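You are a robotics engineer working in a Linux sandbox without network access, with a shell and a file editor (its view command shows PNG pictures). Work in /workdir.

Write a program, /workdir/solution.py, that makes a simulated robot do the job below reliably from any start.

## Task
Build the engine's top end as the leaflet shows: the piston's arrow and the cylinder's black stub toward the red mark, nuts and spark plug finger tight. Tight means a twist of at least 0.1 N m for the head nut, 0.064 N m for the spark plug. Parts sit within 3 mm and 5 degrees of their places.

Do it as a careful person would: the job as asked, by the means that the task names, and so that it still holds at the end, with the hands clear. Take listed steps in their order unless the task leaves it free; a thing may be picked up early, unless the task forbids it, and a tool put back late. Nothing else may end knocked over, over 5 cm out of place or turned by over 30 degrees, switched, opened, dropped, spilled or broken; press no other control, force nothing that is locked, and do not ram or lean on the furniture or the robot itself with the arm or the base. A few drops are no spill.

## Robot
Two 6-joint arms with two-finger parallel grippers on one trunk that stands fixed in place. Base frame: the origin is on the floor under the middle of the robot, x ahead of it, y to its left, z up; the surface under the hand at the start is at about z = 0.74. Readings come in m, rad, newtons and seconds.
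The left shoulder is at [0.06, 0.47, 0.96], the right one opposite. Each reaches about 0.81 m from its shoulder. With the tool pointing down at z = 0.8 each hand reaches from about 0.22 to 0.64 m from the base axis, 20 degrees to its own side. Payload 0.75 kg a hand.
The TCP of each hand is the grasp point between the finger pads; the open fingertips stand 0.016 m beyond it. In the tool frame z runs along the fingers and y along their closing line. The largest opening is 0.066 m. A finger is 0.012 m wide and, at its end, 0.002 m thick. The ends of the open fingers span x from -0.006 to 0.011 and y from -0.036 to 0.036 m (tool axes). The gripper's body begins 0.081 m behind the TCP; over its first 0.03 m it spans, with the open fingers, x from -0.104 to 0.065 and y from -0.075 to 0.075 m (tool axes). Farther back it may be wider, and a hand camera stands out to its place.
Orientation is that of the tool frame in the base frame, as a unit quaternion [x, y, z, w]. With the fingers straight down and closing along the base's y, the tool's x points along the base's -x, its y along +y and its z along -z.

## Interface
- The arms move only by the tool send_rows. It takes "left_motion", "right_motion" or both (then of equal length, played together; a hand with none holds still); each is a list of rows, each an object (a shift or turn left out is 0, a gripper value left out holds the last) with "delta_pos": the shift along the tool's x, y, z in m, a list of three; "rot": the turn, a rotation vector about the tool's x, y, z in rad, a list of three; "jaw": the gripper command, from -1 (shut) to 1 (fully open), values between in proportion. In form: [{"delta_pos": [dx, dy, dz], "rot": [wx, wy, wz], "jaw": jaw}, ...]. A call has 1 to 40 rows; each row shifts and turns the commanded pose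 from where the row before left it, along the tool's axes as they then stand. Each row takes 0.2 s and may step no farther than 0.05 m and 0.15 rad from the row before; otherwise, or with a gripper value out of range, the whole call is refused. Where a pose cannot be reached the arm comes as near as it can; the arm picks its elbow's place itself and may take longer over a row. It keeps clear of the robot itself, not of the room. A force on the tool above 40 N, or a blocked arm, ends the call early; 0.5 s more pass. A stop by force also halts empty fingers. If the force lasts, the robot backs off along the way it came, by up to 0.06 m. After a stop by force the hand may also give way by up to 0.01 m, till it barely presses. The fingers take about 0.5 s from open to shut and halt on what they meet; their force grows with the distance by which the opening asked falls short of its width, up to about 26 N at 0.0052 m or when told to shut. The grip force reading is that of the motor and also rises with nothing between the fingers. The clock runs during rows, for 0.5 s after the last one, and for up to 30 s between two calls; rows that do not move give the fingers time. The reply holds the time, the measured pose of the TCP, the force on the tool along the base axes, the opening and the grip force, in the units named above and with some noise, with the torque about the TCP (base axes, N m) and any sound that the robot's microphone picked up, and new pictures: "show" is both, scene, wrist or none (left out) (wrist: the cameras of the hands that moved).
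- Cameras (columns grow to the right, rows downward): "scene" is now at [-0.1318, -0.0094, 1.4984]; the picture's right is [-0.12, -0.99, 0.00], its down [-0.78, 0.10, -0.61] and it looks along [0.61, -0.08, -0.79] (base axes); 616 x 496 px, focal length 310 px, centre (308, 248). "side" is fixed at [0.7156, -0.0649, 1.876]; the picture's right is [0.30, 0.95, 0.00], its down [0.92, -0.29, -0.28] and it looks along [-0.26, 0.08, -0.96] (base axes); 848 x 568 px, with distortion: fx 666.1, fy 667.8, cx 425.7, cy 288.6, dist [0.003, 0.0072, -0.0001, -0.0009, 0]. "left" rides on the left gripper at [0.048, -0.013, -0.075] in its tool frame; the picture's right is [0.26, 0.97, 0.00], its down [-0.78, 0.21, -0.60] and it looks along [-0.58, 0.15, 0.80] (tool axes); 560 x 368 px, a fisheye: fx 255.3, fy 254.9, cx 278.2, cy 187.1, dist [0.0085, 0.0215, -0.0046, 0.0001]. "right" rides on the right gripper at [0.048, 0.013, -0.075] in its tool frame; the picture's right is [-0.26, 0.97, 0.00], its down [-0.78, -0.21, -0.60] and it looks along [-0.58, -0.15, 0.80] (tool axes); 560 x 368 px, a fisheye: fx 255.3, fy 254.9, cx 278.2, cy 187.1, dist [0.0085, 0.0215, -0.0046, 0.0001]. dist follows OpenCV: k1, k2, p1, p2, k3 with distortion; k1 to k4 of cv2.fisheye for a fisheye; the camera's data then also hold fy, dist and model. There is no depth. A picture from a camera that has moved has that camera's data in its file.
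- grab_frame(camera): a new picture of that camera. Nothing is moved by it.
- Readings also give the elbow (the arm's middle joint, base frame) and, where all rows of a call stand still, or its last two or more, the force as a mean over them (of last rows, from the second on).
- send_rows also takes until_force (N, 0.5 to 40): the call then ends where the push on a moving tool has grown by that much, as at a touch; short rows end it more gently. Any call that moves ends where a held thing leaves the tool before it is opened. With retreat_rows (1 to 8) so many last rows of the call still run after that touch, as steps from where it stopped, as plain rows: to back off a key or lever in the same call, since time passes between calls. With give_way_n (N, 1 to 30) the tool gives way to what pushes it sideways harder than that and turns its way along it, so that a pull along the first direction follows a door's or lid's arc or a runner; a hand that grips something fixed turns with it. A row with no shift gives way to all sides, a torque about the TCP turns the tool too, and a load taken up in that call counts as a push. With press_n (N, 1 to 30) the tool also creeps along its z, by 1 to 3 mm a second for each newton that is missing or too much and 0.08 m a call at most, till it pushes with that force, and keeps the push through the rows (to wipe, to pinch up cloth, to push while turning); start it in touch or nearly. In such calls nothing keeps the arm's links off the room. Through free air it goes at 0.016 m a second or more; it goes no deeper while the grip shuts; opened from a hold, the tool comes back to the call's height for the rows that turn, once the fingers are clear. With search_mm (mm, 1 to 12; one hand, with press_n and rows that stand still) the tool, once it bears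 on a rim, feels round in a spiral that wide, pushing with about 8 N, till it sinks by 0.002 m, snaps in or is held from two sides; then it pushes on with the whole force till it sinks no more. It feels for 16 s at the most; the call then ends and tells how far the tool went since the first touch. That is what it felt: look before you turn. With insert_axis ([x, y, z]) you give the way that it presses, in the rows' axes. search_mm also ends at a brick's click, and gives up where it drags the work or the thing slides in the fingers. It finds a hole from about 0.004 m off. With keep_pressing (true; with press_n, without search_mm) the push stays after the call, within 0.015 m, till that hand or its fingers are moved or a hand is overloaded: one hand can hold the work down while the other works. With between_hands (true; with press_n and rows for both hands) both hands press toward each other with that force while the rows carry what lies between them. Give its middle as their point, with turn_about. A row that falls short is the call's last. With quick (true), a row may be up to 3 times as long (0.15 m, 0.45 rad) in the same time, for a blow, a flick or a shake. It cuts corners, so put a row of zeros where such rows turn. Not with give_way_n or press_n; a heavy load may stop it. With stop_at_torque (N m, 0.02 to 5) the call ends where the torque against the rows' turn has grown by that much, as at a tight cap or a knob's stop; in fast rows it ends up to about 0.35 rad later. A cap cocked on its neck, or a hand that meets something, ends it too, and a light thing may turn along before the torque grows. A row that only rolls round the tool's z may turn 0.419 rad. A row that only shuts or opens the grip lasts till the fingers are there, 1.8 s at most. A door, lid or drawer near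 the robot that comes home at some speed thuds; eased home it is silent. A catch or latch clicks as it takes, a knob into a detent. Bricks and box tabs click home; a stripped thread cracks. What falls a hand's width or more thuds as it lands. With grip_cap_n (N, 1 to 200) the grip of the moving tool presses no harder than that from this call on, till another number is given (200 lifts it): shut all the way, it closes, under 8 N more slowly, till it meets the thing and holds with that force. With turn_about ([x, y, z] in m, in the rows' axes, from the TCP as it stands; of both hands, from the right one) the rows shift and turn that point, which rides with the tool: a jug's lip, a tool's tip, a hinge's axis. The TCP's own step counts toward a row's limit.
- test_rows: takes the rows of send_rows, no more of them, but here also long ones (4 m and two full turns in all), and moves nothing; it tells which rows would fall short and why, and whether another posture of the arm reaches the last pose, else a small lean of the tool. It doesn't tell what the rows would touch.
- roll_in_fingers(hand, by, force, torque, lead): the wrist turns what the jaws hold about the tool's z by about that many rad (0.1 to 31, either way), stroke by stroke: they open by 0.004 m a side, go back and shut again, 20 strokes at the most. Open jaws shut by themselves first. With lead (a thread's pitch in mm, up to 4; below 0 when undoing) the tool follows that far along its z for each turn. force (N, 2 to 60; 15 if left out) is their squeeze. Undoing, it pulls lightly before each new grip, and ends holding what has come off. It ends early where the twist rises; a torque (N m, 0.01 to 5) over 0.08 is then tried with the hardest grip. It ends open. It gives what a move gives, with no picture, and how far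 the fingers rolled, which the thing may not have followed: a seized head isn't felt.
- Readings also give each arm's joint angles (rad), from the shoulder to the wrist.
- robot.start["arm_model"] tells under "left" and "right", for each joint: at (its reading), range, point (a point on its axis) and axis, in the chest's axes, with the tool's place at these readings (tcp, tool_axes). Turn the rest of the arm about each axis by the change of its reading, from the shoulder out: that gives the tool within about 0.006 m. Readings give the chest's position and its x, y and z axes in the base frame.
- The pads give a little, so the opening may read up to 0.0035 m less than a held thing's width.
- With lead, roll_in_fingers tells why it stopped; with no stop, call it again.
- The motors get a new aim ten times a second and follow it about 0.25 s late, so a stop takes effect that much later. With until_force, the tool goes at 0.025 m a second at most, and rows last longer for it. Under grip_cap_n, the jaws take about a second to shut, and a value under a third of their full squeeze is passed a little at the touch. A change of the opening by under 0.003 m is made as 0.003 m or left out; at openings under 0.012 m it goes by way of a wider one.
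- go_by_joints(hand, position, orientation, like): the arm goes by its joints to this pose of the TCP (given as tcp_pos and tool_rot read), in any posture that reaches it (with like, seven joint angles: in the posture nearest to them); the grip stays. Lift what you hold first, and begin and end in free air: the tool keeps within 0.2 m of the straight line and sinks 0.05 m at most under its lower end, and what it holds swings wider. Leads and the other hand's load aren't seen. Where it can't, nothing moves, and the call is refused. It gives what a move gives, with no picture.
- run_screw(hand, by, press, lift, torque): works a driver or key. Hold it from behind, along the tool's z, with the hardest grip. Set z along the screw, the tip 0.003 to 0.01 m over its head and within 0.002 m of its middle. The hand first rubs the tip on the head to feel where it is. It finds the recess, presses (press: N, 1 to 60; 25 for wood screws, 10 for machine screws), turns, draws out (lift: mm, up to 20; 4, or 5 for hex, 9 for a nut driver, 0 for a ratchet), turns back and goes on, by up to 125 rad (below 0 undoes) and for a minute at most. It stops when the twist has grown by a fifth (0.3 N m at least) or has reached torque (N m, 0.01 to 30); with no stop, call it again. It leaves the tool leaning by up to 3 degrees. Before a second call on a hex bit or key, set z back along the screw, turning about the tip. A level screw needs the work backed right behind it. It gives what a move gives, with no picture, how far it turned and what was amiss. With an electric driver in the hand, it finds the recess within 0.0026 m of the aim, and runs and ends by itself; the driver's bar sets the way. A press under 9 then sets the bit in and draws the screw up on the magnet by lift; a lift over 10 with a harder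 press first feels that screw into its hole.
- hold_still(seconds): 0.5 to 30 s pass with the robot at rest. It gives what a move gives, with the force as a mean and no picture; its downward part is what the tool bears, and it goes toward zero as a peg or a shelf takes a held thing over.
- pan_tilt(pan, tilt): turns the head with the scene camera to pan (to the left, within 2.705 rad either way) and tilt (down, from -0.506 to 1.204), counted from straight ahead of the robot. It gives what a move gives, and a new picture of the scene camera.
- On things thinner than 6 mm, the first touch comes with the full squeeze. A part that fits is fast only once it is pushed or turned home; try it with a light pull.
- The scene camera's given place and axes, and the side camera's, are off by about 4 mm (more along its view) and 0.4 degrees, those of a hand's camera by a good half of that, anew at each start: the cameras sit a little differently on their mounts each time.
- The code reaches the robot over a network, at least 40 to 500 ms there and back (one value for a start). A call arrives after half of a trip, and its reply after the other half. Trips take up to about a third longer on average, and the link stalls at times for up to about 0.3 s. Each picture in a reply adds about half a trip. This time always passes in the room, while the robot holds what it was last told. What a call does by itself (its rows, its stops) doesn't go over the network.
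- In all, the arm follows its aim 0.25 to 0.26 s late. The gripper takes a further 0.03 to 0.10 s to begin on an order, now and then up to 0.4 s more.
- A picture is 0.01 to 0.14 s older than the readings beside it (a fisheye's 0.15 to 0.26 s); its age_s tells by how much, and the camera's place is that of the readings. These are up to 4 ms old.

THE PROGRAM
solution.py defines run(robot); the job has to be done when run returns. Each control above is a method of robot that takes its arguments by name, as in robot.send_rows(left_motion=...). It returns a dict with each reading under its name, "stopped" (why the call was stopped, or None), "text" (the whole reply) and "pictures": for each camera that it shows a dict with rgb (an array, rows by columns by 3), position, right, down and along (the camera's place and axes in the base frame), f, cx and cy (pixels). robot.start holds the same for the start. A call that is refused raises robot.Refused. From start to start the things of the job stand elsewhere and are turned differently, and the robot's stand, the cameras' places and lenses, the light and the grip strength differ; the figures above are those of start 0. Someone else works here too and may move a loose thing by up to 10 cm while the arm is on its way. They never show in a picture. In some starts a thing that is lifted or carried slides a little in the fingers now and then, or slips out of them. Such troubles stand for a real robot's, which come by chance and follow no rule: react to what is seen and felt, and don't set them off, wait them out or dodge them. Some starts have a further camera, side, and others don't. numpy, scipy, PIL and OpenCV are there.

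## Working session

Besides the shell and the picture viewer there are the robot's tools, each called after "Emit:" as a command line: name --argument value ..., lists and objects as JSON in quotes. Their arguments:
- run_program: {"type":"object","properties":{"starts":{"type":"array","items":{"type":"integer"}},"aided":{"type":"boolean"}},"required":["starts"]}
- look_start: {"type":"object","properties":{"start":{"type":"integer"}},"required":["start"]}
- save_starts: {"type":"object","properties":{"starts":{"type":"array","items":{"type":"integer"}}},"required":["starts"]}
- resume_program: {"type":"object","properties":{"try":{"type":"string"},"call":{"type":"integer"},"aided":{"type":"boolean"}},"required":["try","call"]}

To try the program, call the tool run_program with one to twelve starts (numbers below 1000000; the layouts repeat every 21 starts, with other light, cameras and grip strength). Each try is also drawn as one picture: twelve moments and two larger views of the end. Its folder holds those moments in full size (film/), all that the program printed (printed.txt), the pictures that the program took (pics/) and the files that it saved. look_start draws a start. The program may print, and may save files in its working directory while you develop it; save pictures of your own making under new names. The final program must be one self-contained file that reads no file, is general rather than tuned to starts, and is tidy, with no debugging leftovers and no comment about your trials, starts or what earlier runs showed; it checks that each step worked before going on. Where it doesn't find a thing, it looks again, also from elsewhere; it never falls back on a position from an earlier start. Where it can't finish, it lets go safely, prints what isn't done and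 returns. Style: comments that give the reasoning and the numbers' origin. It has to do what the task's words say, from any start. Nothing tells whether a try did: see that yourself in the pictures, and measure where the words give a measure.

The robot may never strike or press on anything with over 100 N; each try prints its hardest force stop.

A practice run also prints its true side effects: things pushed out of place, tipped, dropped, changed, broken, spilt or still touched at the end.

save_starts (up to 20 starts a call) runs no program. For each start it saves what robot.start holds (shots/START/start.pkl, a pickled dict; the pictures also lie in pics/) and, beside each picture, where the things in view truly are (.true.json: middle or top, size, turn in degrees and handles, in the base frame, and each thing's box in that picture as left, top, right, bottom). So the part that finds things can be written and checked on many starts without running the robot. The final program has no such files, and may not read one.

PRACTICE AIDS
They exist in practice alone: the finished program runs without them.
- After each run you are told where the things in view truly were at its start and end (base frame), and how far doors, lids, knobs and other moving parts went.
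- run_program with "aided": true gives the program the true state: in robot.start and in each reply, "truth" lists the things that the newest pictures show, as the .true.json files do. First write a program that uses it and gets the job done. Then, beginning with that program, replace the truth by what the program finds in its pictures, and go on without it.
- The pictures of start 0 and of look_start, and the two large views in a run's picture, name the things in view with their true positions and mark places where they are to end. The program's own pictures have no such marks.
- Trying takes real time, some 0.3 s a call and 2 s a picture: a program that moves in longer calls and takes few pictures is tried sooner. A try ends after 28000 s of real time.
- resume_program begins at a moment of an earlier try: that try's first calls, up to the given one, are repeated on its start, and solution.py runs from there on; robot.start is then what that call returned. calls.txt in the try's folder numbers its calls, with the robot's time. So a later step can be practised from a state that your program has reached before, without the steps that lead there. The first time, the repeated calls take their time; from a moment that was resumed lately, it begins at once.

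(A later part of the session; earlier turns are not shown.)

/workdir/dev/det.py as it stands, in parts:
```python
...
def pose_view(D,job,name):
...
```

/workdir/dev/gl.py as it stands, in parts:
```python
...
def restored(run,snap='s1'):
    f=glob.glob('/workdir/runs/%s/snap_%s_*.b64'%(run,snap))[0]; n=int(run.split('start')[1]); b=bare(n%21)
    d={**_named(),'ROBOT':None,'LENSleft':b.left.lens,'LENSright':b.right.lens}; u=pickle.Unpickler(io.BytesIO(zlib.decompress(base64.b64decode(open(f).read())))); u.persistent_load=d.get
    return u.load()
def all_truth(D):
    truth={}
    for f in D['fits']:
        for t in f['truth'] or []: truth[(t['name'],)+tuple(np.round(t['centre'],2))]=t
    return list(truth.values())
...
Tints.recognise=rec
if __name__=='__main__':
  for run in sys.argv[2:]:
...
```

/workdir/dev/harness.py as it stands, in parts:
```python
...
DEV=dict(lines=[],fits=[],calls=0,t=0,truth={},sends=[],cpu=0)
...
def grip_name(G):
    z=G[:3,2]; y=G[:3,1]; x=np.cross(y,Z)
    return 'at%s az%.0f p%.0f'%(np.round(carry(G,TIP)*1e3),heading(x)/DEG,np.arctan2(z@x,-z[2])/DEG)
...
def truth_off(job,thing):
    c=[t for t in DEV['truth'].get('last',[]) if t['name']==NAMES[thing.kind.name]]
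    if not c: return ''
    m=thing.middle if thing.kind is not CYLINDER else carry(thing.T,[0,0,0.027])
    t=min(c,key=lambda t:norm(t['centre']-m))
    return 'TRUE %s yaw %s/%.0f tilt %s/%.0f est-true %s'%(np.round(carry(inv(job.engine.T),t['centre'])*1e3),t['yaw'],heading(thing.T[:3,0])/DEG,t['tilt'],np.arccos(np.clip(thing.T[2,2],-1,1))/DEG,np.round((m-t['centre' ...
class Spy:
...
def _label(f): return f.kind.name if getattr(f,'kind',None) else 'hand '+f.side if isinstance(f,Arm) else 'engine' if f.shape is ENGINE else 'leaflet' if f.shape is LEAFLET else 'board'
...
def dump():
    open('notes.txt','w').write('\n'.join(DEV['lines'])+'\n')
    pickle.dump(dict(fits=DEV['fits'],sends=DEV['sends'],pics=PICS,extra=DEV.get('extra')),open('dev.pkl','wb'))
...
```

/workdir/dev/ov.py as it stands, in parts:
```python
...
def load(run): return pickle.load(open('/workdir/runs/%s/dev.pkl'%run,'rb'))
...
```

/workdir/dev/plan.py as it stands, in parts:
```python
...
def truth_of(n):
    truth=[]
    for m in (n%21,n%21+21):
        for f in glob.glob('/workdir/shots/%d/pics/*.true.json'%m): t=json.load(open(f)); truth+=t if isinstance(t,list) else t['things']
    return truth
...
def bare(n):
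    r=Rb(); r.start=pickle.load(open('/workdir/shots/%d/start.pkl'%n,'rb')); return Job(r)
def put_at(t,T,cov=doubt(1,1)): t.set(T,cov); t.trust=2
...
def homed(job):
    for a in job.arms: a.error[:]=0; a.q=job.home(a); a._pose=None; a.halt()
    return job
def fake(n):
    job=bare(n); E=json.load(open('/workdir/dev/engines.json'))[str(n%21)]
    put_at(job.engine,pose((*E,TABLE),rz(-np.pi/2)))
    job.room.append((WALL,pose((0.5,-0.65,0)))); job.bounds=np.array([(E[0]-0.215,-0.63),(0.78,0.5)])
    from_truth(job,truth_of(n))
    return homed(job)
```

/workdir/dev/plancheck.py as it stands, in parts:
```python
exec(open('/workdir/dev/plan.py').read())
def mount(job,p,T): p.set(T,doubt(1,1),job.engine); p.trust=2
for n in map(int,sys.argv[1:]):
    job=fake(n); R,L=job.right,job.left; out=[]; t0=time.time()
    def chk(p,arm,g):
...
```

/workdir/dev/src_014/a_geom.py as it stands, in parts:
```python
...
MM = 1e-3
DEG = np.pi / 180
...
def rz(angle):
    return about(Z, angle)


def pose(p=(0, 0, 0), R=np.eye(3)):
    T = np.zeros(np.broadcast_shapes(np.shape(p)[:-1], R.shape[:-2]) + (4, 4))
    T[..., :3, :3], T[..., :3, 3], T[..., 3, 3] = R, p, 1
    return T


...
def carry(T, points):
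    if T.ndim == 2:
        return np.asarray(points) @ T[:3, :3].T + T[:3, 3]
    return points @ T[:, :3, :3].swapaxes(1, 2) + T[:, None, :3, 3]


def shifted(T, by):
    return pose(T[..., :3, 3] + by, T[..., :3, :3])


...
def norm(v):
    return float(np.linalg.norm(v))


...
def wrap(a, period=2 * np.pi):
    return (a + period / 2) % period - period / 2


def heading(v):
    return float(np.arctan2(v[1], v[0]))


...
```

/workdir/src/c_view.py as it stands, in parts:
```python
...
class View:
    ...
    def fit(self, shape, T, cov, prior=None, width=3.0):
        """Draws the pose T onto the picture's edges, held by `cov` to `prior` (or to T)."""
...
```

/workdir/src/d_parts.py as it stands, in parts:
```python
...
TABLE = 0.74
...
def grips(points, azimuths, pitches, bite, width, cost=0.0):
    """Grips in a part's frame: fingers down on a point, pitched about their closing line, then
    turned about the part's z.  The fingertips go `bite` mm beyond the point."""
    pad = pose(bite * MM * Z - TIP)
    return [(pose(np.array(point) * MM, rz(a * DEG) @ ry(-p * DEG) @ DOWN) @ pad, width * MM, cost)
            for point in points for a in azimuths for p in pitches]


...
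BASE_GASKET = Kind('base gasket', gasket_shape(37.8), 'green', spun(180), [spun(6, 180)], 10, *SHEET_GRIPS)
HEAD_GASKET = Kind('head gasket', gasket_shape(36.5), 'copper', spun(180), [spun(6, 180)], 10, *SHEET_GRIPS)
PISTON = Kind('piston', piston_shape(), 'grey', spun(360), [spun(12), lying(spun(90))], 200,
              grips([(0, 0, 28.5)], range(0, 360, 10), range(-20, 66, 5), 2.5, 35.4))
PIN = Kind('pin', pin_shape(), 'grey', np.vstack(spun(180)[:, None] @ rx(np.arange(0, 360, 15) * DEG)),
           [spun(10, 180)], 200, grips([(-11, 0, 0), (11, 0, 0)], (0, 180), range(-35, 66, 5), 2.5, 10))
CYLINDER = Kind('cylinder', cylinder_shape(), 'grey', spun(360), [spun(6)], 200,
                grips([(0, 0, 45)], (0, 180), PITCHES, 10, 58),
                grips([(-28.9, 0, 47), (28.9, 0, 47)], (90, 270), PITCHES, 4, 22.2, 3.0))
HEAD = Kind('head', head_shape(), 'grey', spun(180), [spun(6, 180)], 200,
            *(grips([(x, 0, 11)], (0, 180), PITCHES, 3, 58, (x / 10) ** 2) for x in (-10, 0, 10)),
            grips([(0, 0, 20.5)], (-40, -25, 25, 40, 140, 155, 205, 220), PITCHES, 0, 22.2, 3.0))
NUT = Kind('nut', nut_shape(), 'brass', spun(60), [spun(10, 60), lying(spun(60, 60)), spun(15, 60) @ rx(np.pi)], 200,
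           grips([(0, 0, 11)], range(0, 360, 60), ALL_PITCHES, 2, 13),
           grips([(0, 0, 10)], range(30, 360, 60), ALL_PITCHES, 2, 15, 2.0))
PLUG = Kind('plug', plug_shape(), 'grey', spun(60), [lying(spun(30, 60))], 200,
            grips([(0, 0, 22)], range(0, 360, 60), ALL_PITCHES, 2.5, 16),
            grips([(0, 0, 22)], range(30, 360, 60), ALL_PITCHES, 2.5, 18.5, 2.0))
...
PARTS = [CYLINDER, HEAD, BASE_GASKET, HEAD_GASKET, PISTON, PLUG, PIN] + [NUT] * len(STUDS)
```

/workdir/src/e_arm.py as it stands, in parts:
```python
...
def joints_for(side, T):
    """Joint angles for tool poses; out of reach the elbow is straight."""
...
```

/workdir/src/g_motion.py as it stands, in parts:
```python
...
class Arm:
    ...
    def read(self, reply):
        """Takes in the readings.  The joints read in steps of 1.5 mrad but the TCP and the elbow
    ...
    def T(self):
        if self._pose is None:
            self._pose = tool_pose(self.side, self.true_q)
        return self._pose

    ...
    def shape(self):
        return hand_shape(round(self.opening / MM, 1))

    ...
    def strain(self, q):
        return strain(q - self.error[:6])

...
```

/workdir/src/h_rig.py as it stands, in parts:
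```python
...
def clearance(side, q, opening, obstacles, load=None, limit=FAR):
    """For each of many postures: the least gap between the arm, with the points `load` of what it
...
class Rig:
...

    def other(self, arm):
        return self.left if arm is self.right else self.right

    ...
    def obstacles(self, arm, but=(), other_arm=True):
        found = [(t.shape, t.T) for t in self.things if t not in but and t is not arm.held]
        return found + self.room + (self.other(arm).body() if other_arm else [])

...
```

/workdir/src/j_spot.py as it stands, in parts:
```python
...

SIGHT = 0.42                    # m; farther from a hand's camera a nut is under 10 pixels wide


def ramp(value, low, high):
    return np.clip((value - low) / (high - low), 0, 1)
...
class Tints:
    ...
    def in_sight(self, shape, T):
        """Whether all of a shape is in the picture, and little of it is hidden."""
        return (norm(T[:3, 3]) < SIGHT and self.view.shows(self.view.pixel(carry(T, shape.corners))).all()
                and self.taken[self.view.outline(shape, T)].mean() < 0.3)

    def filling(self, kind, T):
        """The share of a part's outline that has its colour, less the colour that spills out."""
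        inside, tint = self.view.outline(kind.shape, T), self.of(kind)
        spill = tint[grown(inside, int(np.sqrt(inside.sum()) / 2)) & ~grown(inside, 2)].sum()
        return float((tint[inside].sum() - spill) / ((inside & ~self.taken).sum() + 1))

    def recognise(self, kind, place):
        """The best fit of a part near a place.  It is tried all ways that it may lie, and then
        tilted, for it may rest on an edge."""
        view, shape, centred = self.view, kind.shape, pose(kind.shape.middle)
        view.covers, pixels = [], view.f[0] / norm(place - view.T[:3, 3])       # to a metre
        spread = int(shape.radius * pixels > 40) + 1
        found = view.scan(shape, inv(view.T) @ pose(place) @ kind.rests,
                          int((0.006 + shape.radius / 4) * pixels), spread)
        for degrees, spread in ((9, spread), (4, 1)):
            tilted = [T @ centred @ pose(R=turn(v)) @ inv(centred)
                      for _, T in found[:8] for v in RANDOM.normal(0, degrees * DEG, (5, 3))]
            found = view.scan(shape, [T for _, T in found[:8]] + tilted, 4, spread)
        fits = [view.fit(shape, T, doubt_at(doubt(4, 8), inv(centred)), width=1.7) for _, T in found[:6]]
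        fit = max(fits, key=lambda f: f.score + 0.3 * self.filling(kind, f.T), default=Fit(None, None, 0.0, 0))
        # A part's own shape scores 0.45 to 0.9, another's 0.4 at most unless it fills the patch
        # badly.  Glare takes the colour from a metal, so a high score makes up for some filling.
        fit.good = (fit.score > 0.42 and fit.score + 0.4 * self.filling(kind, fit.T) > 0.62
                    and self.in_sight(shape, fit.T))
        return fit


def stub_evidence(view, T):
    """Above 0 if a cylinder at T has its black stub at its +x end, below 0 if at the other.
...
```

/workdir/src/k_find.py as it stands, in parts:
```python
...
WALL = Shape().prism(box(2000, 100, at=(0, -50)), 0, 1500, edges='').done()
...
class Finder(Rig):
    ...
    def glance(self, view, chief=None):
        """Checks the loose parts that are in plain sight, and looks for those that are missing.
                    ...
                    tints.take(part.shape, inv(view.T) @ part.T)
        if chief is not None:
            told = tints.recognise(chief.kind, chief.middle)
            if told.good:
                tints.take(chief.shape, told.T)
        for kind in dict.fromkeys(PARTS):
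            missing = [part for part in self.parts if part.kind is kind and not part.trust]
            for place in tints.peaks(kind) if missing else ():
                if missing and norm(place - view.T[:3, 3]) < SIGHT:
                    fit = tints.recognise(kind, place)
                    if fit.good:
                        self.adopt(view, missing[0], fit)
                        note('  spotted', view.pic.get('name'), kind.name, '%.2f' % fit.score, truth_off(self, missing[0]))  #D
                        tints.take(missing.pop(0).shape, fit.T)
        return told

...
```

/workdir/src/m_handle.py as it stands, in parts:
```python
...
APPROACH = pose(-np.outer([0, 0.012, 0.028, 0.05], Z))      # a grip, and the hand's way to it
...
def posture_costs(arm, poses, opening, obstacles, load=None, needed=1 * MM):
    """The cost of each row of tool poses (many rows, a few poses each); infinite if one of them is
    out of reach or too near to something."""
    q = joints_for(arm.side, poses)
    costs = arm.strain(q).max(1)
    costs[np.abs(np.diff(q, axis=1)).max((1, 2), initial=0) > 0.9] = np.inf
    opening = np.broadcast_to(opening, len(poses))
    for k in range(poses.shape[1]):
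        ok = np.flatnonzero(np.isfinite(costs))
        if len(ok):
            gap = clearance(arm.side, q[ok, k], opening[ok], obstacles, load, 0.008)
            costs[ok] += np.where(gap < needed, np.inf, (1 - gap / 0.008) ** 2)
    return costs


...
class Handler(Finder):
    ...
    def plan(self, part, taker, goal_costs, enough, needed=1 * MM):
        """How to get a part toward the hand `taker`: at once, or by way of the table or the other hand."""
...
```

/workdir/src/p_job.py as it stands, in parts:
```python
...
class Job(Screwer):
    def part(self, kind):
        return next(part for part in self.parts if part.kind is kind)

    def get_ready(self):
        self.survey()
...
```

View /workdir/view/a.png

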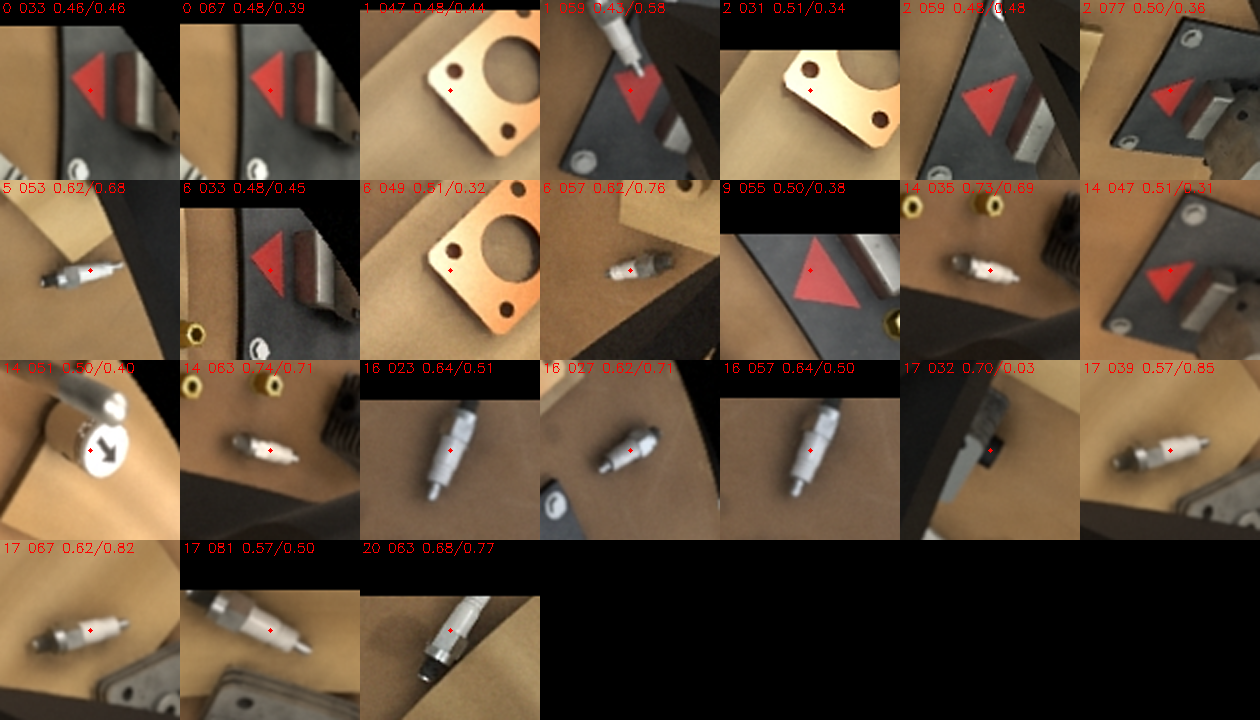

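```bash
cd /workdir && python - <<'EOF'
p='/workdir/src/j_spot.py'; s=open(p).read()
a=s.index("        # A part's own shape scores"); b=s.index("        return fit\n\n\ndef stub")
s=s[:a]+"""        # Glare takes the colour from a metal and blur takes its edges, so either makes up for the other.
        fit.good = (fit.count and fit.score + 0.4 * self.filling(kind, fit.T) > PROOF.get(kind, 0.85)
                    and self.in_sight(shape, fit.T))
"""+s[b:]
s=s.replace("""SIGHT = 0.42                    # m; farther from a hand's camera a nut is under 10 pixels wide
""","""SIGHT = 0.42                    # m; farther from a hand's camera a nut is under 10 pixels wide
# How well a small part must fit to count as seen: more than anything else on the table fits it.
PROOF = {NUT: 0.62, PISTON: 0.65, PLUG: 0.68, PIN: 0.75}
""")
open(p,'w').write(s)
p='/workdir/src/k_find.py'; s=open(p).read()
s=s.replace("""                if missing and norm(place - view.T[:3, 3]) < SIGHT:
""","""                # The plug's body passes for the pin, which belongs on the other board.
                doubtful = kind is PIN and not self.part(PLUG).trust and norm(place - self.boards[0].middle) > 0.2
                if missing and not doubtful and norm(place - view.T[:3, 3]) < SIGHT:
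""")
open(p,'w').write(s)
p='/workdir/src/p_job.py'; s=open(p).read()
s=s.replace("""    def part(self, kind):
        return next(part for part in self.parts if part.kind is kind)

""","")
open(p,'w').write(s)
p='/workdir/src/h_rig.py'; s=open(p).read()
s=s.replace("""    def other(self, arm):""","""    def part(self, kind):
        return next(part for part in self.parts if part.kind is kind)

    def other(self, arm):""")
open(p,'w').write(s)
EOF
cat > dev/mklay.py <<'EOF'
# real layouts from the pictures of a run
exec(open('/workdir/dev/gl.py').read().split("LOG=[]")[0])
for run in sys.argv[1:]:
    D=load(run); job=restored(run); truth=all_truth(D); DEV['truth']['last']=truth
    names=[k for k in D['pics'] if 'scene' not in k and k>'022'][:45]
    for p in job.parts: p.trust=0
    for name in names: job.glance(pose_view(D,job,name))
    print(run)
    for p in job.parts: print('   ',p.kind.name,p.trust,truth_off(job,p))
    pickle.dump(dict(parts=[(p.T,p.trust) for p in job.parts],fix=[t.T for t in job.fixtures],bounds=job.bounds,wall=job.room[1][1]),open('/workdir/dev/lay%s.pkl'%run.split('start')[1],'wb'))
EOF
export OMP_NUM_THREADS=1; (python dev/mklay.py 015_start{0,1,2,5,6,9} > /tmp/g1.txt 2>&1 &  python dev/mklay.py 015_start{10,12,14,16,17,20} > /tmp/g2.txt 2>&1; wait); cat /tmp/g1.txt /tmp/g2.txt | sed 's/TRUE \[[^]]*\]//' | awk '{$1=$1};1' | paste -sd' ' | sed 's/015_/\n015_/g; s/est-true //g; s/yaw //g; s/tilt //g'
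```

```text
015_start0 cylinder 2 -53.0/128 7/7 [3.8 5.4 0.6] head 2 -33.0/147 0/1 [ 8.7 0.5 -1. ] base gasket 2 -89.0/91 0/0 [ 6.2 1.5 -1. ] head gasket 2 -67.0/113 0/0 [ 8.4 0.4 -0.9] piston 2 2.0/2 0/0 [7.5 1.1 0.2] plug 2 -49.0/39 90/89 [ 8. -1.5 -0.5] pin 2 -89.0/2 90/4 [ 7.2 1.3 -1.3] nut 2 -158.0/-55 98/97 [8.7 0.8 0.9] nut 2 29.0/-5 0/3 [ 7.2 0.8 -0.2] nut 2 157.0/3 0/1 [ 6.9 0.6 -0.1] nut 2 -70.0/13 90/81 [7.1 1.2 0.1] 
015_start1 cylinder 2 -28.0/-28 0/1 [-3.5 -0.3 1.8] head 2 68.0/67 0/1 [-3.5 -4.3 1.9] base gasket 2 -113.0/67 0/0 [ 1.1 -1.9 1.1] head gasket 2 -91.0/89 0/0 [-2. -2.7 0.1] piston 2 -133.0/-134 14/14 [-1.4 -2.8 0.3] plug 2 119.0/27 79/77 [-0.5 -3. 0.4] pin 2 -113.0/156 90/13 [ 0.8 -2.6 1.8] nut 2 32.0/58 0/3 [-1.7 -1.7 0.2] nut 2 68.0/39 0/9 [-3.1 -4.4 0.4] nut 2 -94.0/44 0/8 [-3.8 -3.5 0.1] nut 2 51.0/26 0/1 [-2.5 -2.4 -0.6] 
015_start2 cylinder 2 -12.0/-12 0/0 [-3.6 3.3 0.1] head 2 141.0/141 0/3 [ 4.7 2.6 -0.7] base gasket 2 -102.0/79 0/0 [ 1.5 3.2 -0.8] head gasket 2 -87.0/94 0/1 [3.2 1.6 0.2] piston 2 -112.0/-112 0/0 [ 2.5 1.7 -0.2] plug 2 -44.0/-46 90/89 [2.3 2. 0.3] pin 2 -102.0/169 90/9 [ 2.3 2.8 -2.8] nut 2 133.0/43 0/4 [ 2.5 2.7 -0.7] nut 2 85.0/-2 0/1 [ 3. 1.7 -0.6] nut 2 143.0/-6 0/4 [4.9 1.8 0.4] nut 2 67.0/36 0/5 [3. 1.4 0.1] 
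015_start5 cylinder 2 3.0/3 10/9 [-2. 4. 1.6] head 2 65.0/65 0/1 [ 4.8 1.9 -0.1] base gasket 2 -90.0/91 0/0 [ 0.7 3.4 -0.3] head gasket 2 -92.0/88 0/1 [5.1 3.1 0.3] piston 2 -17.0/-17 0/1 [-0.5 4.4 -0.7] plug 2 54.0/9 90/89 [7.2 3.6 1.9] pin 2 -90.0/1 90/7 [1.7 3.5 0.3] nut 2 -65.0/30 0/2 [5.9 3.1 0.4] nut 2 167.0/15 0/2 [6.3 2.8 0.8] nut 2 -86.0/14 0/2 [6.3 2.6 0.1] nut 2 -14.0/17 0/1 [ 3.8 2. -0.4] 
015_start6 cylinder 2 165.0/165 8/8 [-0.2 6.3 2.4] head 2 175.0/-4 0/1 [5.8 2.7 1.7] base gasket 2 -83.0/98 0/0 [-3.7 6.4 -0.5] head gasket 2 -90.0/91 0/0 [3. 4.1 0. ] piston 2 66.0/66 0/1 [ 0.4 3.3 -0.5] plug 2 118.0/27 90/89 [6.2 5.5 2.3] pin 2 -83.0/7 90/25 [-1.7 5.7 0. ] nut 2 4.0/34 0/1 [2.6 5.6 0.6] nut 2 66.0/38 0/1 [ 1.4 3.8 -0.8] nut 2 -165.0/47 0/2 [ 3. 3.6 -0.7] nut 2 145.0/-2 0/1 [3.5 8. 3. ] 
015_start9 cylinder 2 57.0/57 0/0 [-2.1 -4.1 0.4] head 2 155.0/155 11/11 [ 1.3 -1.3 0.3] base gasket 2 -85.0/95 0/0 [ 0.4 -0.3 -0.3] head gasket 2 -90.0/90 0/0 [ 1.6 -0.4 -0. ] piston 2 -165.0/-164 0/1 [ 1.7 1.3 -0.4] plug 2 172.0/-102 90/89 [ 0.6 -0.8 0.8] pin 2 -85.0/5 90/4 [ 1. 0.3 -0.4] nut 2 -142.0/1 0/3 [ 1. -0.7 1.1] nut 2 -39.0/-4 0/1 [ 2.1 -0.7 0.1] nut 2 53.0/27 0/1 [ 1.9 -0.3 -0.6] nut 2 -132.0/9 0/1 [ 1.3 -0.7 0.8] 
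015_start10 cylinder 2 -25.0/-25 9/9 [-3.2 0.9 1.9] head 2 4.0/4 0/1 [-2.1 -1. 1.1] base gasket 2 -112.0/68 0/0 [0.5 0.1 0.4] head gasket 2 -90.0/90 0/0 [-0.9 -1. 0.4] piston 2 34.0/34 0/1 [ 0.6 -2.1 0.3] plug 2 -174.0/-90 90/87 [-1.5 -1.3 0.4] pin 2 -112.0/163 90/11 [ 0.6 0.7 -1. ] nut 2 100.0/10 0/3 [-0.9 -0. 0.2] nut 2 -69.0/19 0/4 [-2. 0.4 0.8] nut 2 -88.0/59 90/90 [-1.7 -1.6 0.7] nut 2 50.0/21 0/4 [-1.1 0.6 0.3] 
015_start12 cylinder 2 -107.0/-107 10/10 [ 5.8 8. -0.4] head 2 -125.0/55 0/0 [7.8 1.9 0.7] base gasket 1 -96.0/85 0/0 [ 5.5 4.4 -3.7] head gasket 2 -104.0/76 0/0 [7.2 1.6 0.3] piston 2 90.0/90 25/24 [ 5.6 2.4 -1.9] plug 2 34.0/120 90/89 [7.6 2.5 0.9] pin 2 -96.0/-5 90/19 [ 5.1 2.9 -2.1] nut 2 156.0/-3 90/88 [9. 2.6 2.7] nut 2 -106.0/-28 90/98 [7.4 1.8 1.7] nut 2 -180.0/37 0/2 [6.4 2.2 0.6] nut 2 78.0/40 0/2 [ 6.9 1.4 -0.1] 
015_start14 cylinder 2 -106.0/74 0/0 [4.5 3.1 0.5] head 2 -128.0/52 0/1 [ 0.9 -3.8 0.2] base gasket 2 -84.0/96 0/0 [ 4.7 -2.1 -1. ] head gasket 2 -75.0/104 0/0 [ 1. -2.2 0.2] piston 2 84.0/85 0/1 [ 4.1 -2.1 -0.4] plug 2 88.0/176 90/89 [ 2.5 -1.1 0.4] pin 2 -84.0/5 90/5 [ 4.1 -2.5 -0.2] nut 1 18.0/-75 90/78 [-0.5 -4.1 -0.7] nut 2 76.0/47 0/4 [ 1.5 -0.8 0.4] nut 2 76.0/-11 0/4 [ 1.1 -1.6 0.1] nut 2 176.0/31 0/2 [ 0.2 -2.3 0. ] 
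015_start16 cylinder 2 -152.0/29 8/7 [-3.6 1.9 1.3] head 2 -14.0/166 0/0 [-5.5 -1.5 1.3] base gasket 2 -98.0/82 0/0 [-7.6 -0.1 -0.5] head gasket 2 -90.0/90 0/0 [-5.8 -1.2 0.1] piston 2 131.0/132 0/0 [-7.2 0.6 0.4] plug 2 -10.0/79 90/89 [-5.8 -1.1 0.7] pin 2 -98.0/170 90/5 [-7.7 1.1 -1.4] nut 2 -28.0/37 0/4 [-6.9 -0.8 1.2] nut 2 9.0/-92 90/87 [-6.8 -1. 1.3] nut 2 123.0/-17 0/1 [-5.9 -1.4 0.1] nut 2 -128.0/22 0/3 [-6.3 -0.7 -0.3] 
015_start17 cylinder 1 90.0/89 0/1 [ 1.5 -5.6 0.6] head 2 -117.0/63 9/8 [ 1.8 -1.5 -0.7] base gasket 2 -85.0/95 0/0 [ 0.9 -0.1 -0.6] head gasket 2 -92.0/88 0/0 [ 0.8 -1.6 -0.1] piston 2 19.0/19 0/0 [ 1.4 -0.6 -0.4] plug 2 55.0/144 90/89 [ 1.2 -1.5 0.6] pin 2 -85.0/5 90/11 [ 1.6 -0.8 -0.5] nut 2 13.0/37 0/3 [ 0. -0.5 -0.3] nut 2 -114.0/39 0/3 [ 0.6 -0.7 -0.1] nut 2 -104.0/42 0/2 [ 1.1 -0.8 -0.6] nut 2 -93.0/-4 0/8 [ 1.8 -1. 0.6] 
015_start20 cylinder 2 -104.0/75 11/10 [2. 0.5 0.5] head 2 158.0/157 0/1 [-8.1 -3.6 -0.3] base gasket 2 -90.0/90 0/0 [ 0.2 -3.8 -0.3] head gasket 2 -90.0/90 0/0 [-5.4 -4.6 0.2] piston 2 131.0/131 0/1 [-3.8 -5.9 0.4] plug 2 104.0/-80 90/88 [-8.3 -5.6 0.1] pin 2 -90.0/-2 90/14 [-0.4 -4.1 -0.3] nut 2 20.0/35 0/2 [-5.8 -4.8 -0.2] nut 2 -47.0/39 0/4 [-3.9 -3.7 0.4] nut 2 140.0/49 0/2 [-5.2 -2.9 0.1] nut 2 169.0/28 0/2 [-2.8 -4.7 0.1]
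```

```bash
cd /workdir && cat >> dev/plan.py <<'EOF'
def real(n):
    if not os.path.exists('/workdir/dev/lay%d.pkl'%n): return fake(n)
    job=bare(n); L=pickle.load(open('/workdir/dev/lay%d.pkl'%n,'rb'))
    for t,T in zip(job.fixtures,L['fix']): put_at(t,T)
    for p,(T,_) in zip(job.parts,L['parts']):
        if p.kind is NUT and T[2,2]>0.95: T=pose(T[:3,3],rz(heading(T[:3,0])))
        put_at(p,T)
    tr=[t for t in truth_of(n) if t['name']=='finned cylinder']; c=job.part(CYLINDER)
    if tr and abs(wrap(heading(c.T[:3,0])-tr[0]['yaw']*DEG))>2: c.local=c.local@pose(R=rz(np.pi))
    job.room.append((WALL,L['wall'])); job.bounds=L['bounds']; return homed(job)
EOF
sed -i 's/job=fake(n); R,L/job=real(n); R,L/' dev/plancheck.py
export OMP_NUM_THREADS=1; (python dev/plancheck.py 0 1 2 5 6 9 > /tmp/p1.txt 2>&1 &  python dev/plancheck.py 10 12 14 16 17 20 > /tmp/p2.txt 2>&1; wait); cat /tmp/p1.txt /tmp/p2.txt | sed 's/([^)]*)//g'
```

```text
0 14s baseg:1.5/2.0-over piston:2.9/5.4-relayl pin:0.2/inf cylind:0.5/5.2-relayl headg:0.7/1.2 head:0.3/0.9 nut:0.3/1.1 nut:0.3/1.7 nut:0.1/7.7 nut:1.5/inf plug:0.4/6.9
1 4s baseg:1.5/2.0-over piston:2.4/2.9 pin:0.2/1.7 cylind:0.4/2.3-relayl headg:0.6/1.0 head:0.2/1.2 nut:0.2/1.0 nut:0.2/1.2 nut:0.0/0.8 nut:1.2/2.7 plug:0.2/inf
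2 7s baseg:2.5/2.0-over piston:3.1/3.5 pin:0.4/inf cylind:2.5/4.6-relayl headg:2.2/3.2 head:1.7/10.5-relayr nut:2.1/2.9 nut:2.1/3.0 nut:1.5/2.4 nut:2.2/3.2 plug:1.9/12.0-relayr
5 6s baseg:1.5/2.0-over piston:2.9/4.1-relayl pin:0.2/1.1 cylind:0.5/3.5-relayl headg:0.7/1.2 head:0.3/0.8 nut:0.3/1.1 nut:0.3/1.1 nut:0.1/0.8 nut:1.5/2.4 plug:0.4/inf
6 7s baseg:1.5/2.0-over piston:2.9/4.1-relayr pin:0.2/inf cylind:0.5/2.6-relayl headg:0.7/1.2 head:0.2/0.7 nut:0.2/1.1 nut:0.3/1.4 nut:0.1/0.8 nut:1.5/3.1 plug:0.4/6.8
9 7s baseg:1.5/2.0-over piston:2.8/3.8-relayl pin:0.2/1.1 cylind:0.5/2.4-relayl headg:0.6/1.1 head:0.2/0.7 nut:0.2/1.1 nut:0.2/1.1 nut:0.1/0.8 nut:1.5/inf plug:0.3/6.5
10 10s baseg:0.9/2.0-over piston:0.3/2.9-relayr pin:0.9/2.2 cylind:0.1/2.6-relayl headg:0.4/0.6 head:0.1/0.6 nut:0.0/0.7 nut:0.0/0.6 nut:0.0/0.8 nut:0.0/inf plug:0.0/inf
12 17s baseg:0.9/2.1-over piston:0.4/1.8 pin:0.9/inf cylind:0.1/2.0-relayl headg:0.4/0.7 head:0.1/0.6 nut:0.0/0.7 nut:0.0/5.5 nut:0.0/3.1 nut:0.0/3.4 plug:0.0/6.6
14 8s baseg:1.2/2.0-over piston:1.1/2.5-relayl pin:0.3/1.3 cylind:0.2/0.9 headg:0.5/0.8 head:0.1/0.7 nut:0.0/0.7 nut:0.1/0.8 nut:0.0/0.6 nut:0.2/3.1 plug:0.0/10.4
16 9s baseg:0.9/2.0-over piston:0.2/3.7-relayr pin:0.9/inf cylind:0.1/1.9 headg:0.3/0.6 head:0.1/0.5 nut:0.0/0.6 nut:0.0/0.6 nut:0.0/0.5 nut:0.0/2.9 plug:0.0/6.0
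17 5s baseg:2.3/2.0-over piston:3.1/4.1-relayr pin:0.4/inf cylind:2.2/inf headg:2.0/3.0 head:1.5/inf nut:2.0/2.8 nut:2.0/2.9 nut:1.5/2.4 nut:2.1/3.4 plug:1.9/12.2-relayr
20 13s baseg:1.5/2.0-over piston:2.7/3.9-relayr pin:0.8/inf cylind:0.5/inf headg:0.7/1.2 head:0.3/0.8 nut:0.2/1.0 nut:0.2/1.0 nut:0.0/6.9 nut:0.9/8.6-relayl plug:0.1/inf
```

```bash
cd /workdir && cat > dev/why.py <<'EOF'
# why is there no grip: best min-gap per grip, reachability
exec(open('/workdir/dev/plan.py').read())
def why(job,p,gone=()):
    for g in gone: job.part(g).trust=0
    T=p.T; kind=p.kind
    print(kind.name,'middle',p.middle,'z axis',T[:3,2],'x axis',T[:3,0],'low %.1f'%((carry(T,kind.shape.corners)[:,2].min()-TABLE)/MM))
    for arm in job.arms:
        tool=T@kind.grips; poses=np.concatenate([tool[:,None]@APPROACH,shifted(tool,0.025*Z)[:,None]],1); q=joints_for(arm.side,poses); st=arm.strain(q).max(1); ok=np.flatnonzero(np.isfinite(st))
        if not len(ok): print('  ',arm.side,'out of reach'); continue
        obs=job.obstacles(arm,[p],other_arm=False)
        def g(o,op): return np.min([clearance(arm.side,q[ok,k],op[ok],o,None,0.008) for k in range(5)],0)
        gall=np.minimum(g(obs+[(kind.shape,T)],kind.openings),clearance(arm.side,q[ok,0],kind.widths[ok],obs,None,0.008))
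        for i in np.argsort(-gall+st[ok]*1e-4)[:2]:
            k=ok[i]; parts={'table':g([],kind.openings)[i],'self':g([(kind.shape,T)],kind.openings)[i]}
            for t in job.things:
                if t is not p: parts[_label(t)]=min(parts.get(_label(t),1),g([(t.shape,t.T)],kind.openings)[i],g([(t.shape,t.T)],kind.widths)[i])
            print('  ',arm.side,'n',len(ok),grip_name(kind.grips[k]),'w%.0f'%(kind.widths[k]/MM),'toolz',tool[k,:3,2],'strain %.1f gap %.1f'%(st[k],gall[i]/MM),{a:round(float(b/MM),1) for a,b in parts.items() if b<min(parts['table'],0.005) or a=='table'})
if __name__=='__main__':
  for a in sys.argv[1:]:
    n,k=a.split(':'); job=real(int(n)); print('L',n,end=' ')
    order=[BASE_GASKET,PISTON,PIN,CYLINDER,HEAD_GASKET,HEAD]; K={x.name:x for x in PARTS}[k]
    gone=order[:order.index(K)] if K in order else order
    ps=[p for p in job.parts if p.kind is K]
    if K is NUT: ps=[p for p in ps if p.T[2,2]<0.8] or ps
    if K is PLUG:
        for p in job.parts: p.trust*=p.kind is not NUT
    for p in ps: why(job,p,gone)
EOF
export OMP_NUM_THREADS=1; python dev/why.py 0:pin 2:pin 6:pin 12:pin 16:pin 17:pin 20:pin 1:plug 5:plug 10:plug 20:plug 0:plug 2:plug 2>&1 | cut -c1-220
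```

```text
L 0 pin middle [0.377 0.188 0.765] z axis [-0.022  0.06   0.998] x axis [0.999 0.029 0.02 ] low 19.5
   left n 75 at[ 9.  0. -2.] az180 p40 w10 toolz [-0.626 -0.065 -0.777] strain 0.7 gap 0.9 {'table': 8.0, 'self': 2.4, 'board': 0.9}
   left n 75 at[10.  0. -2.] az0 p-35 w10 toolz [-0.555 -0.066 -0.829] strain 0.2 gap 0.8 {'table': 8.0, 'self': 2.4, 'board': 0.8}
   right out of reach
L 2 pin middle [0.471 0.163 0.763] z axis [-0.117 -0.102  0.988] x axis [-0.976  0.195 -0.096] low 16.9
   left n 61 at[ 9.  0. -1.] az180 p60 w10 toolz [ 0.904 -0.118 -0.411] strain 0.5 gap -7.0 {'table': 1.9, 'board': -0.6, 'cylinder': -7.0}
   left n 61 at[ 9.  0. -1.] az180 p65 w10 toolz [ 0.934 -0.133 -0.331] strain 0.8 gap -7.5 {'table': -7.5}
   right out of reach
L 6 pin middle [0.449 0.166 0.766] z axis [ 0.026 -0.419  0.907] x axis [0.993 0.117 0.025] low 20.7
   left n 50 at[-9.  0. -1.] az0 p60 w10 toolz [ 0.847  0.311 -0.432] strain 0.1 gap 0.4 {'table': 8.0, 'self': 2.5, 'board': 0.4}
   left n 50 at[-9.  0. -1.] az0 p55 w10 toolz [ 0.798  0.337 -0.5  ] strain 0.1 gap 0.3 {'table': 8.0, 'self': 2.5, 'board': 0.3}
   right out of reach
L 12 pin middle [0.356 0.097 0.764] z axis [0.064 0.317 0.946] x axis [ 0.995 -0.088 -0.037] low 18.4
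   left n 59 at[-10.   0.  -2.] az0 p30 w10 toolz [ 0.443 -0.318 -0.838] strain 1.1 gap -0.3 {'table': 8.0, 'self': 2.2, 'board': -0.3}
   left n 59 at[-10.   0.  -2.] az0 p35 w10 toolz [ 0.519 -0.31  -0.797] strain 0.9 gap -0.3 {'table': 8.0, 'self': 2.3, 'board': -0.3}
   right out of reach
L 16 pin middle [0.426 0.107 0.765] z axis [0.003 0.082 0.997] x axis [-0.986  0.165 -0.011] low 19.5
   left n 62 at[10.  0. -2.] az180 p20 w10 toolz [ 0.334 -0.134 -0.933] strain 0.1 gap -0.5 {'table': 8.0, 'self': 2.7, 'board': -0.5, 'cylinder': 0.8}
   left n 62 at[11.  0. -2.] az180 p10 w10 toolz [ 0.168 -0.109 -0.98 ] strain 0.0 gap -0.6 {'table': 8.0, 'self': 2.5, 'board': -0.6}
   right out of reach
L 17 pin middle [0.493 0.145 0.766] z axis [-0.052  0.175  0.983] x axis [0.995 0.092 0.036] low 20.1
   left n 62 at[-9.  0. -2.] az0 p40 w10 toolz [ 0.679 -0.075 -0.73 ] strain 0.2 gap 0.5 {'table': 8.0, 'self': 2.4, 'board': 0.5}
   left n 62 at[-9.  0. -2.] az0 p45 w10 toolz [ 0.74  -0.059 -0.67 ] strain 0.1 gap 0.4 {'table': 8.0, 'self': 2.6, 'board': 0.4}
   right out of reach
L 20 pin middle [0.505 0.139 0.766] z axis [-0.032 -0.234  0.972] x axis [ 0.999 -0.03   0.025] low 20.4
   left n 44 at[-9.  0. -2.] az0 p45 w10 toolz [ 0.729  0.144 -0.669] strain 0.1 gap 0.4 {'table': 8.0, 'self': 2.6, 'board': 0.4}
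   left n 44 at[-9.  0. -2.] az0 p40 w10 toolz [ 0.666  0.16  -0.728] strain 0.1 gap 0.3 {'table': 8.0, 'self': 2.4, 'board': 0.3}
   right out of reach
L 1 plug middle [ 0.436 -0.151  0.752] z axis [0.586 0.777 0.229] x axis [ 0.225  0.115 -0.968] low -0.1
   left n 4 at[ 1. -2. 22.] az-60 p80 w16 toolz [ 0.673 -0.606 -0.425] strain 2.2 gap -14.5 {'table': -14.5}
   left n 4 at[ 1. -2. 21.] az120 p-70 w16 toolz [ 0.539 -0.715 -0.446] strain 2.2 gap -14.7 {'table': -12.1, 'engine': -14.7}
   right n 65 at[ 2.  1. 22.] az-150 p-80 w18 toolz [-0.293  0.268 -0.918] strain 0.0 gap 0.9 {'table': 0.9}
   right n 65 at[ 2.  1. 22.] az30 p80 w18 toolz [-0.293  0.268 -0.918] strain 0.0 gap 0.9 {'table': 0.9}
L 5 plug middle [ 0.602 -0.422  0.75 ] z axis [0.57  0.822 0.019] x axis [ 0.027  0.004 -1.   ] low 0.4
   left out of reach
   right n 48 at[ 2. -0. 24.] az180 p-130 w16 toolz [ 0.387  0.532 -0.753] strain 0.1 gap -2.0 {'table': 4.5, 'board': -2.0}
   right n 48 at[ 2.  0. 24.] az0 p130 w16 toolz [ 0.387  0.532 -0.753] strain 0.1 gap -2.0 {'table': 4.5, 'board': -2.0}
L 10 plug middle [ 0.486 -0.261  0.748] z axis [-0.994 -0.094  0.05 ] x axis [ 0.003 -0.494 -0.87 ] low -0.4
   left out of reach
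   right n 130 at[ 2. -1. 22.] az150 p-80 w18 toolz [ 0.123  0.021 -0.992] strain 0.0 gap -0.2 {'table': 4.8, 'engine': -0.2, 'board': 4.2}
   right n 130 at[ 2. -1. 22.] az150 p-90 w18 toolz [-0.05   0.005 -0.999] strain 0.0 gap -0.2 {'table': 5.1, 'engine': -0.2, 'board': 4.4}
L 20 plug middle [ 0.516 -0.458  0.748] z axis [-0.976 -0.218  0.028] x axis [ 0.081 -0.475 -0.876] low -0.4
   left out of reach
   right n 121 at[ 1. -2. 22.] az120 p-90 w16 toolz [-0.136  0.501 -0.855] strain 0.0 gap -2.8 {'table': -2.8}
   right n 121 at[ 1. -2. 22.] az-60 p90 w16 toolz [-0.136  0.501 -0.855] strain 0.0 gap -2.8 {'table': -2.8}
L 0 plug middle [ 0.299 -0.334  0.748] z axis [ 0.67  -0.742  0.026] x axis [ 0.37   0.303 -0.878] low -1.0
   left out of reach
   right n 136 at[ 2. -1. 22.] az150 p-90 w18 toolz [-0.002 -0.037 -0.999] strain 0.1 gap 4.2 {'table': 4.2}
   right n 136 at[ 2. -1. 22.] az-30 p90 w18 toolz [-0.002 -0.037 -0.999] strain 0.1 gap 4.2 {'table': 4.2}
L 2 plug middle [ 0.467 -0.075  0.748] z axis [-0.7   -0.714  0.018] x axis [ 0.339 -0.353 -0.872] low -0.0
   left n 21 at[ 3. -0. 22.] az180 p-90 w16 toolz [ 0.339 -0.353 -0.872] strain 1.4 gap -2.0 {'table': -2.0}
   left n 21 at[ 3.  0. 22.] az0 p90 w16 toolz [ 0.339 -0.353 -0.872] strain 1.4 gap -2.0 {'table': -2.0}
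   right n 78 at[ 2. -1. 21.] az150 p-70 w18 toolz [ 0.219  0.241 -0.945] strain 0.0 gap 4.2 {'table': 4.2}
   right n 78 at[ 2. -1. 21.] az150 p-60 w18 toolz [ 0.332  0.354 -0.875] strain 0.4 gap 3.5 {'table': 3.5}
```

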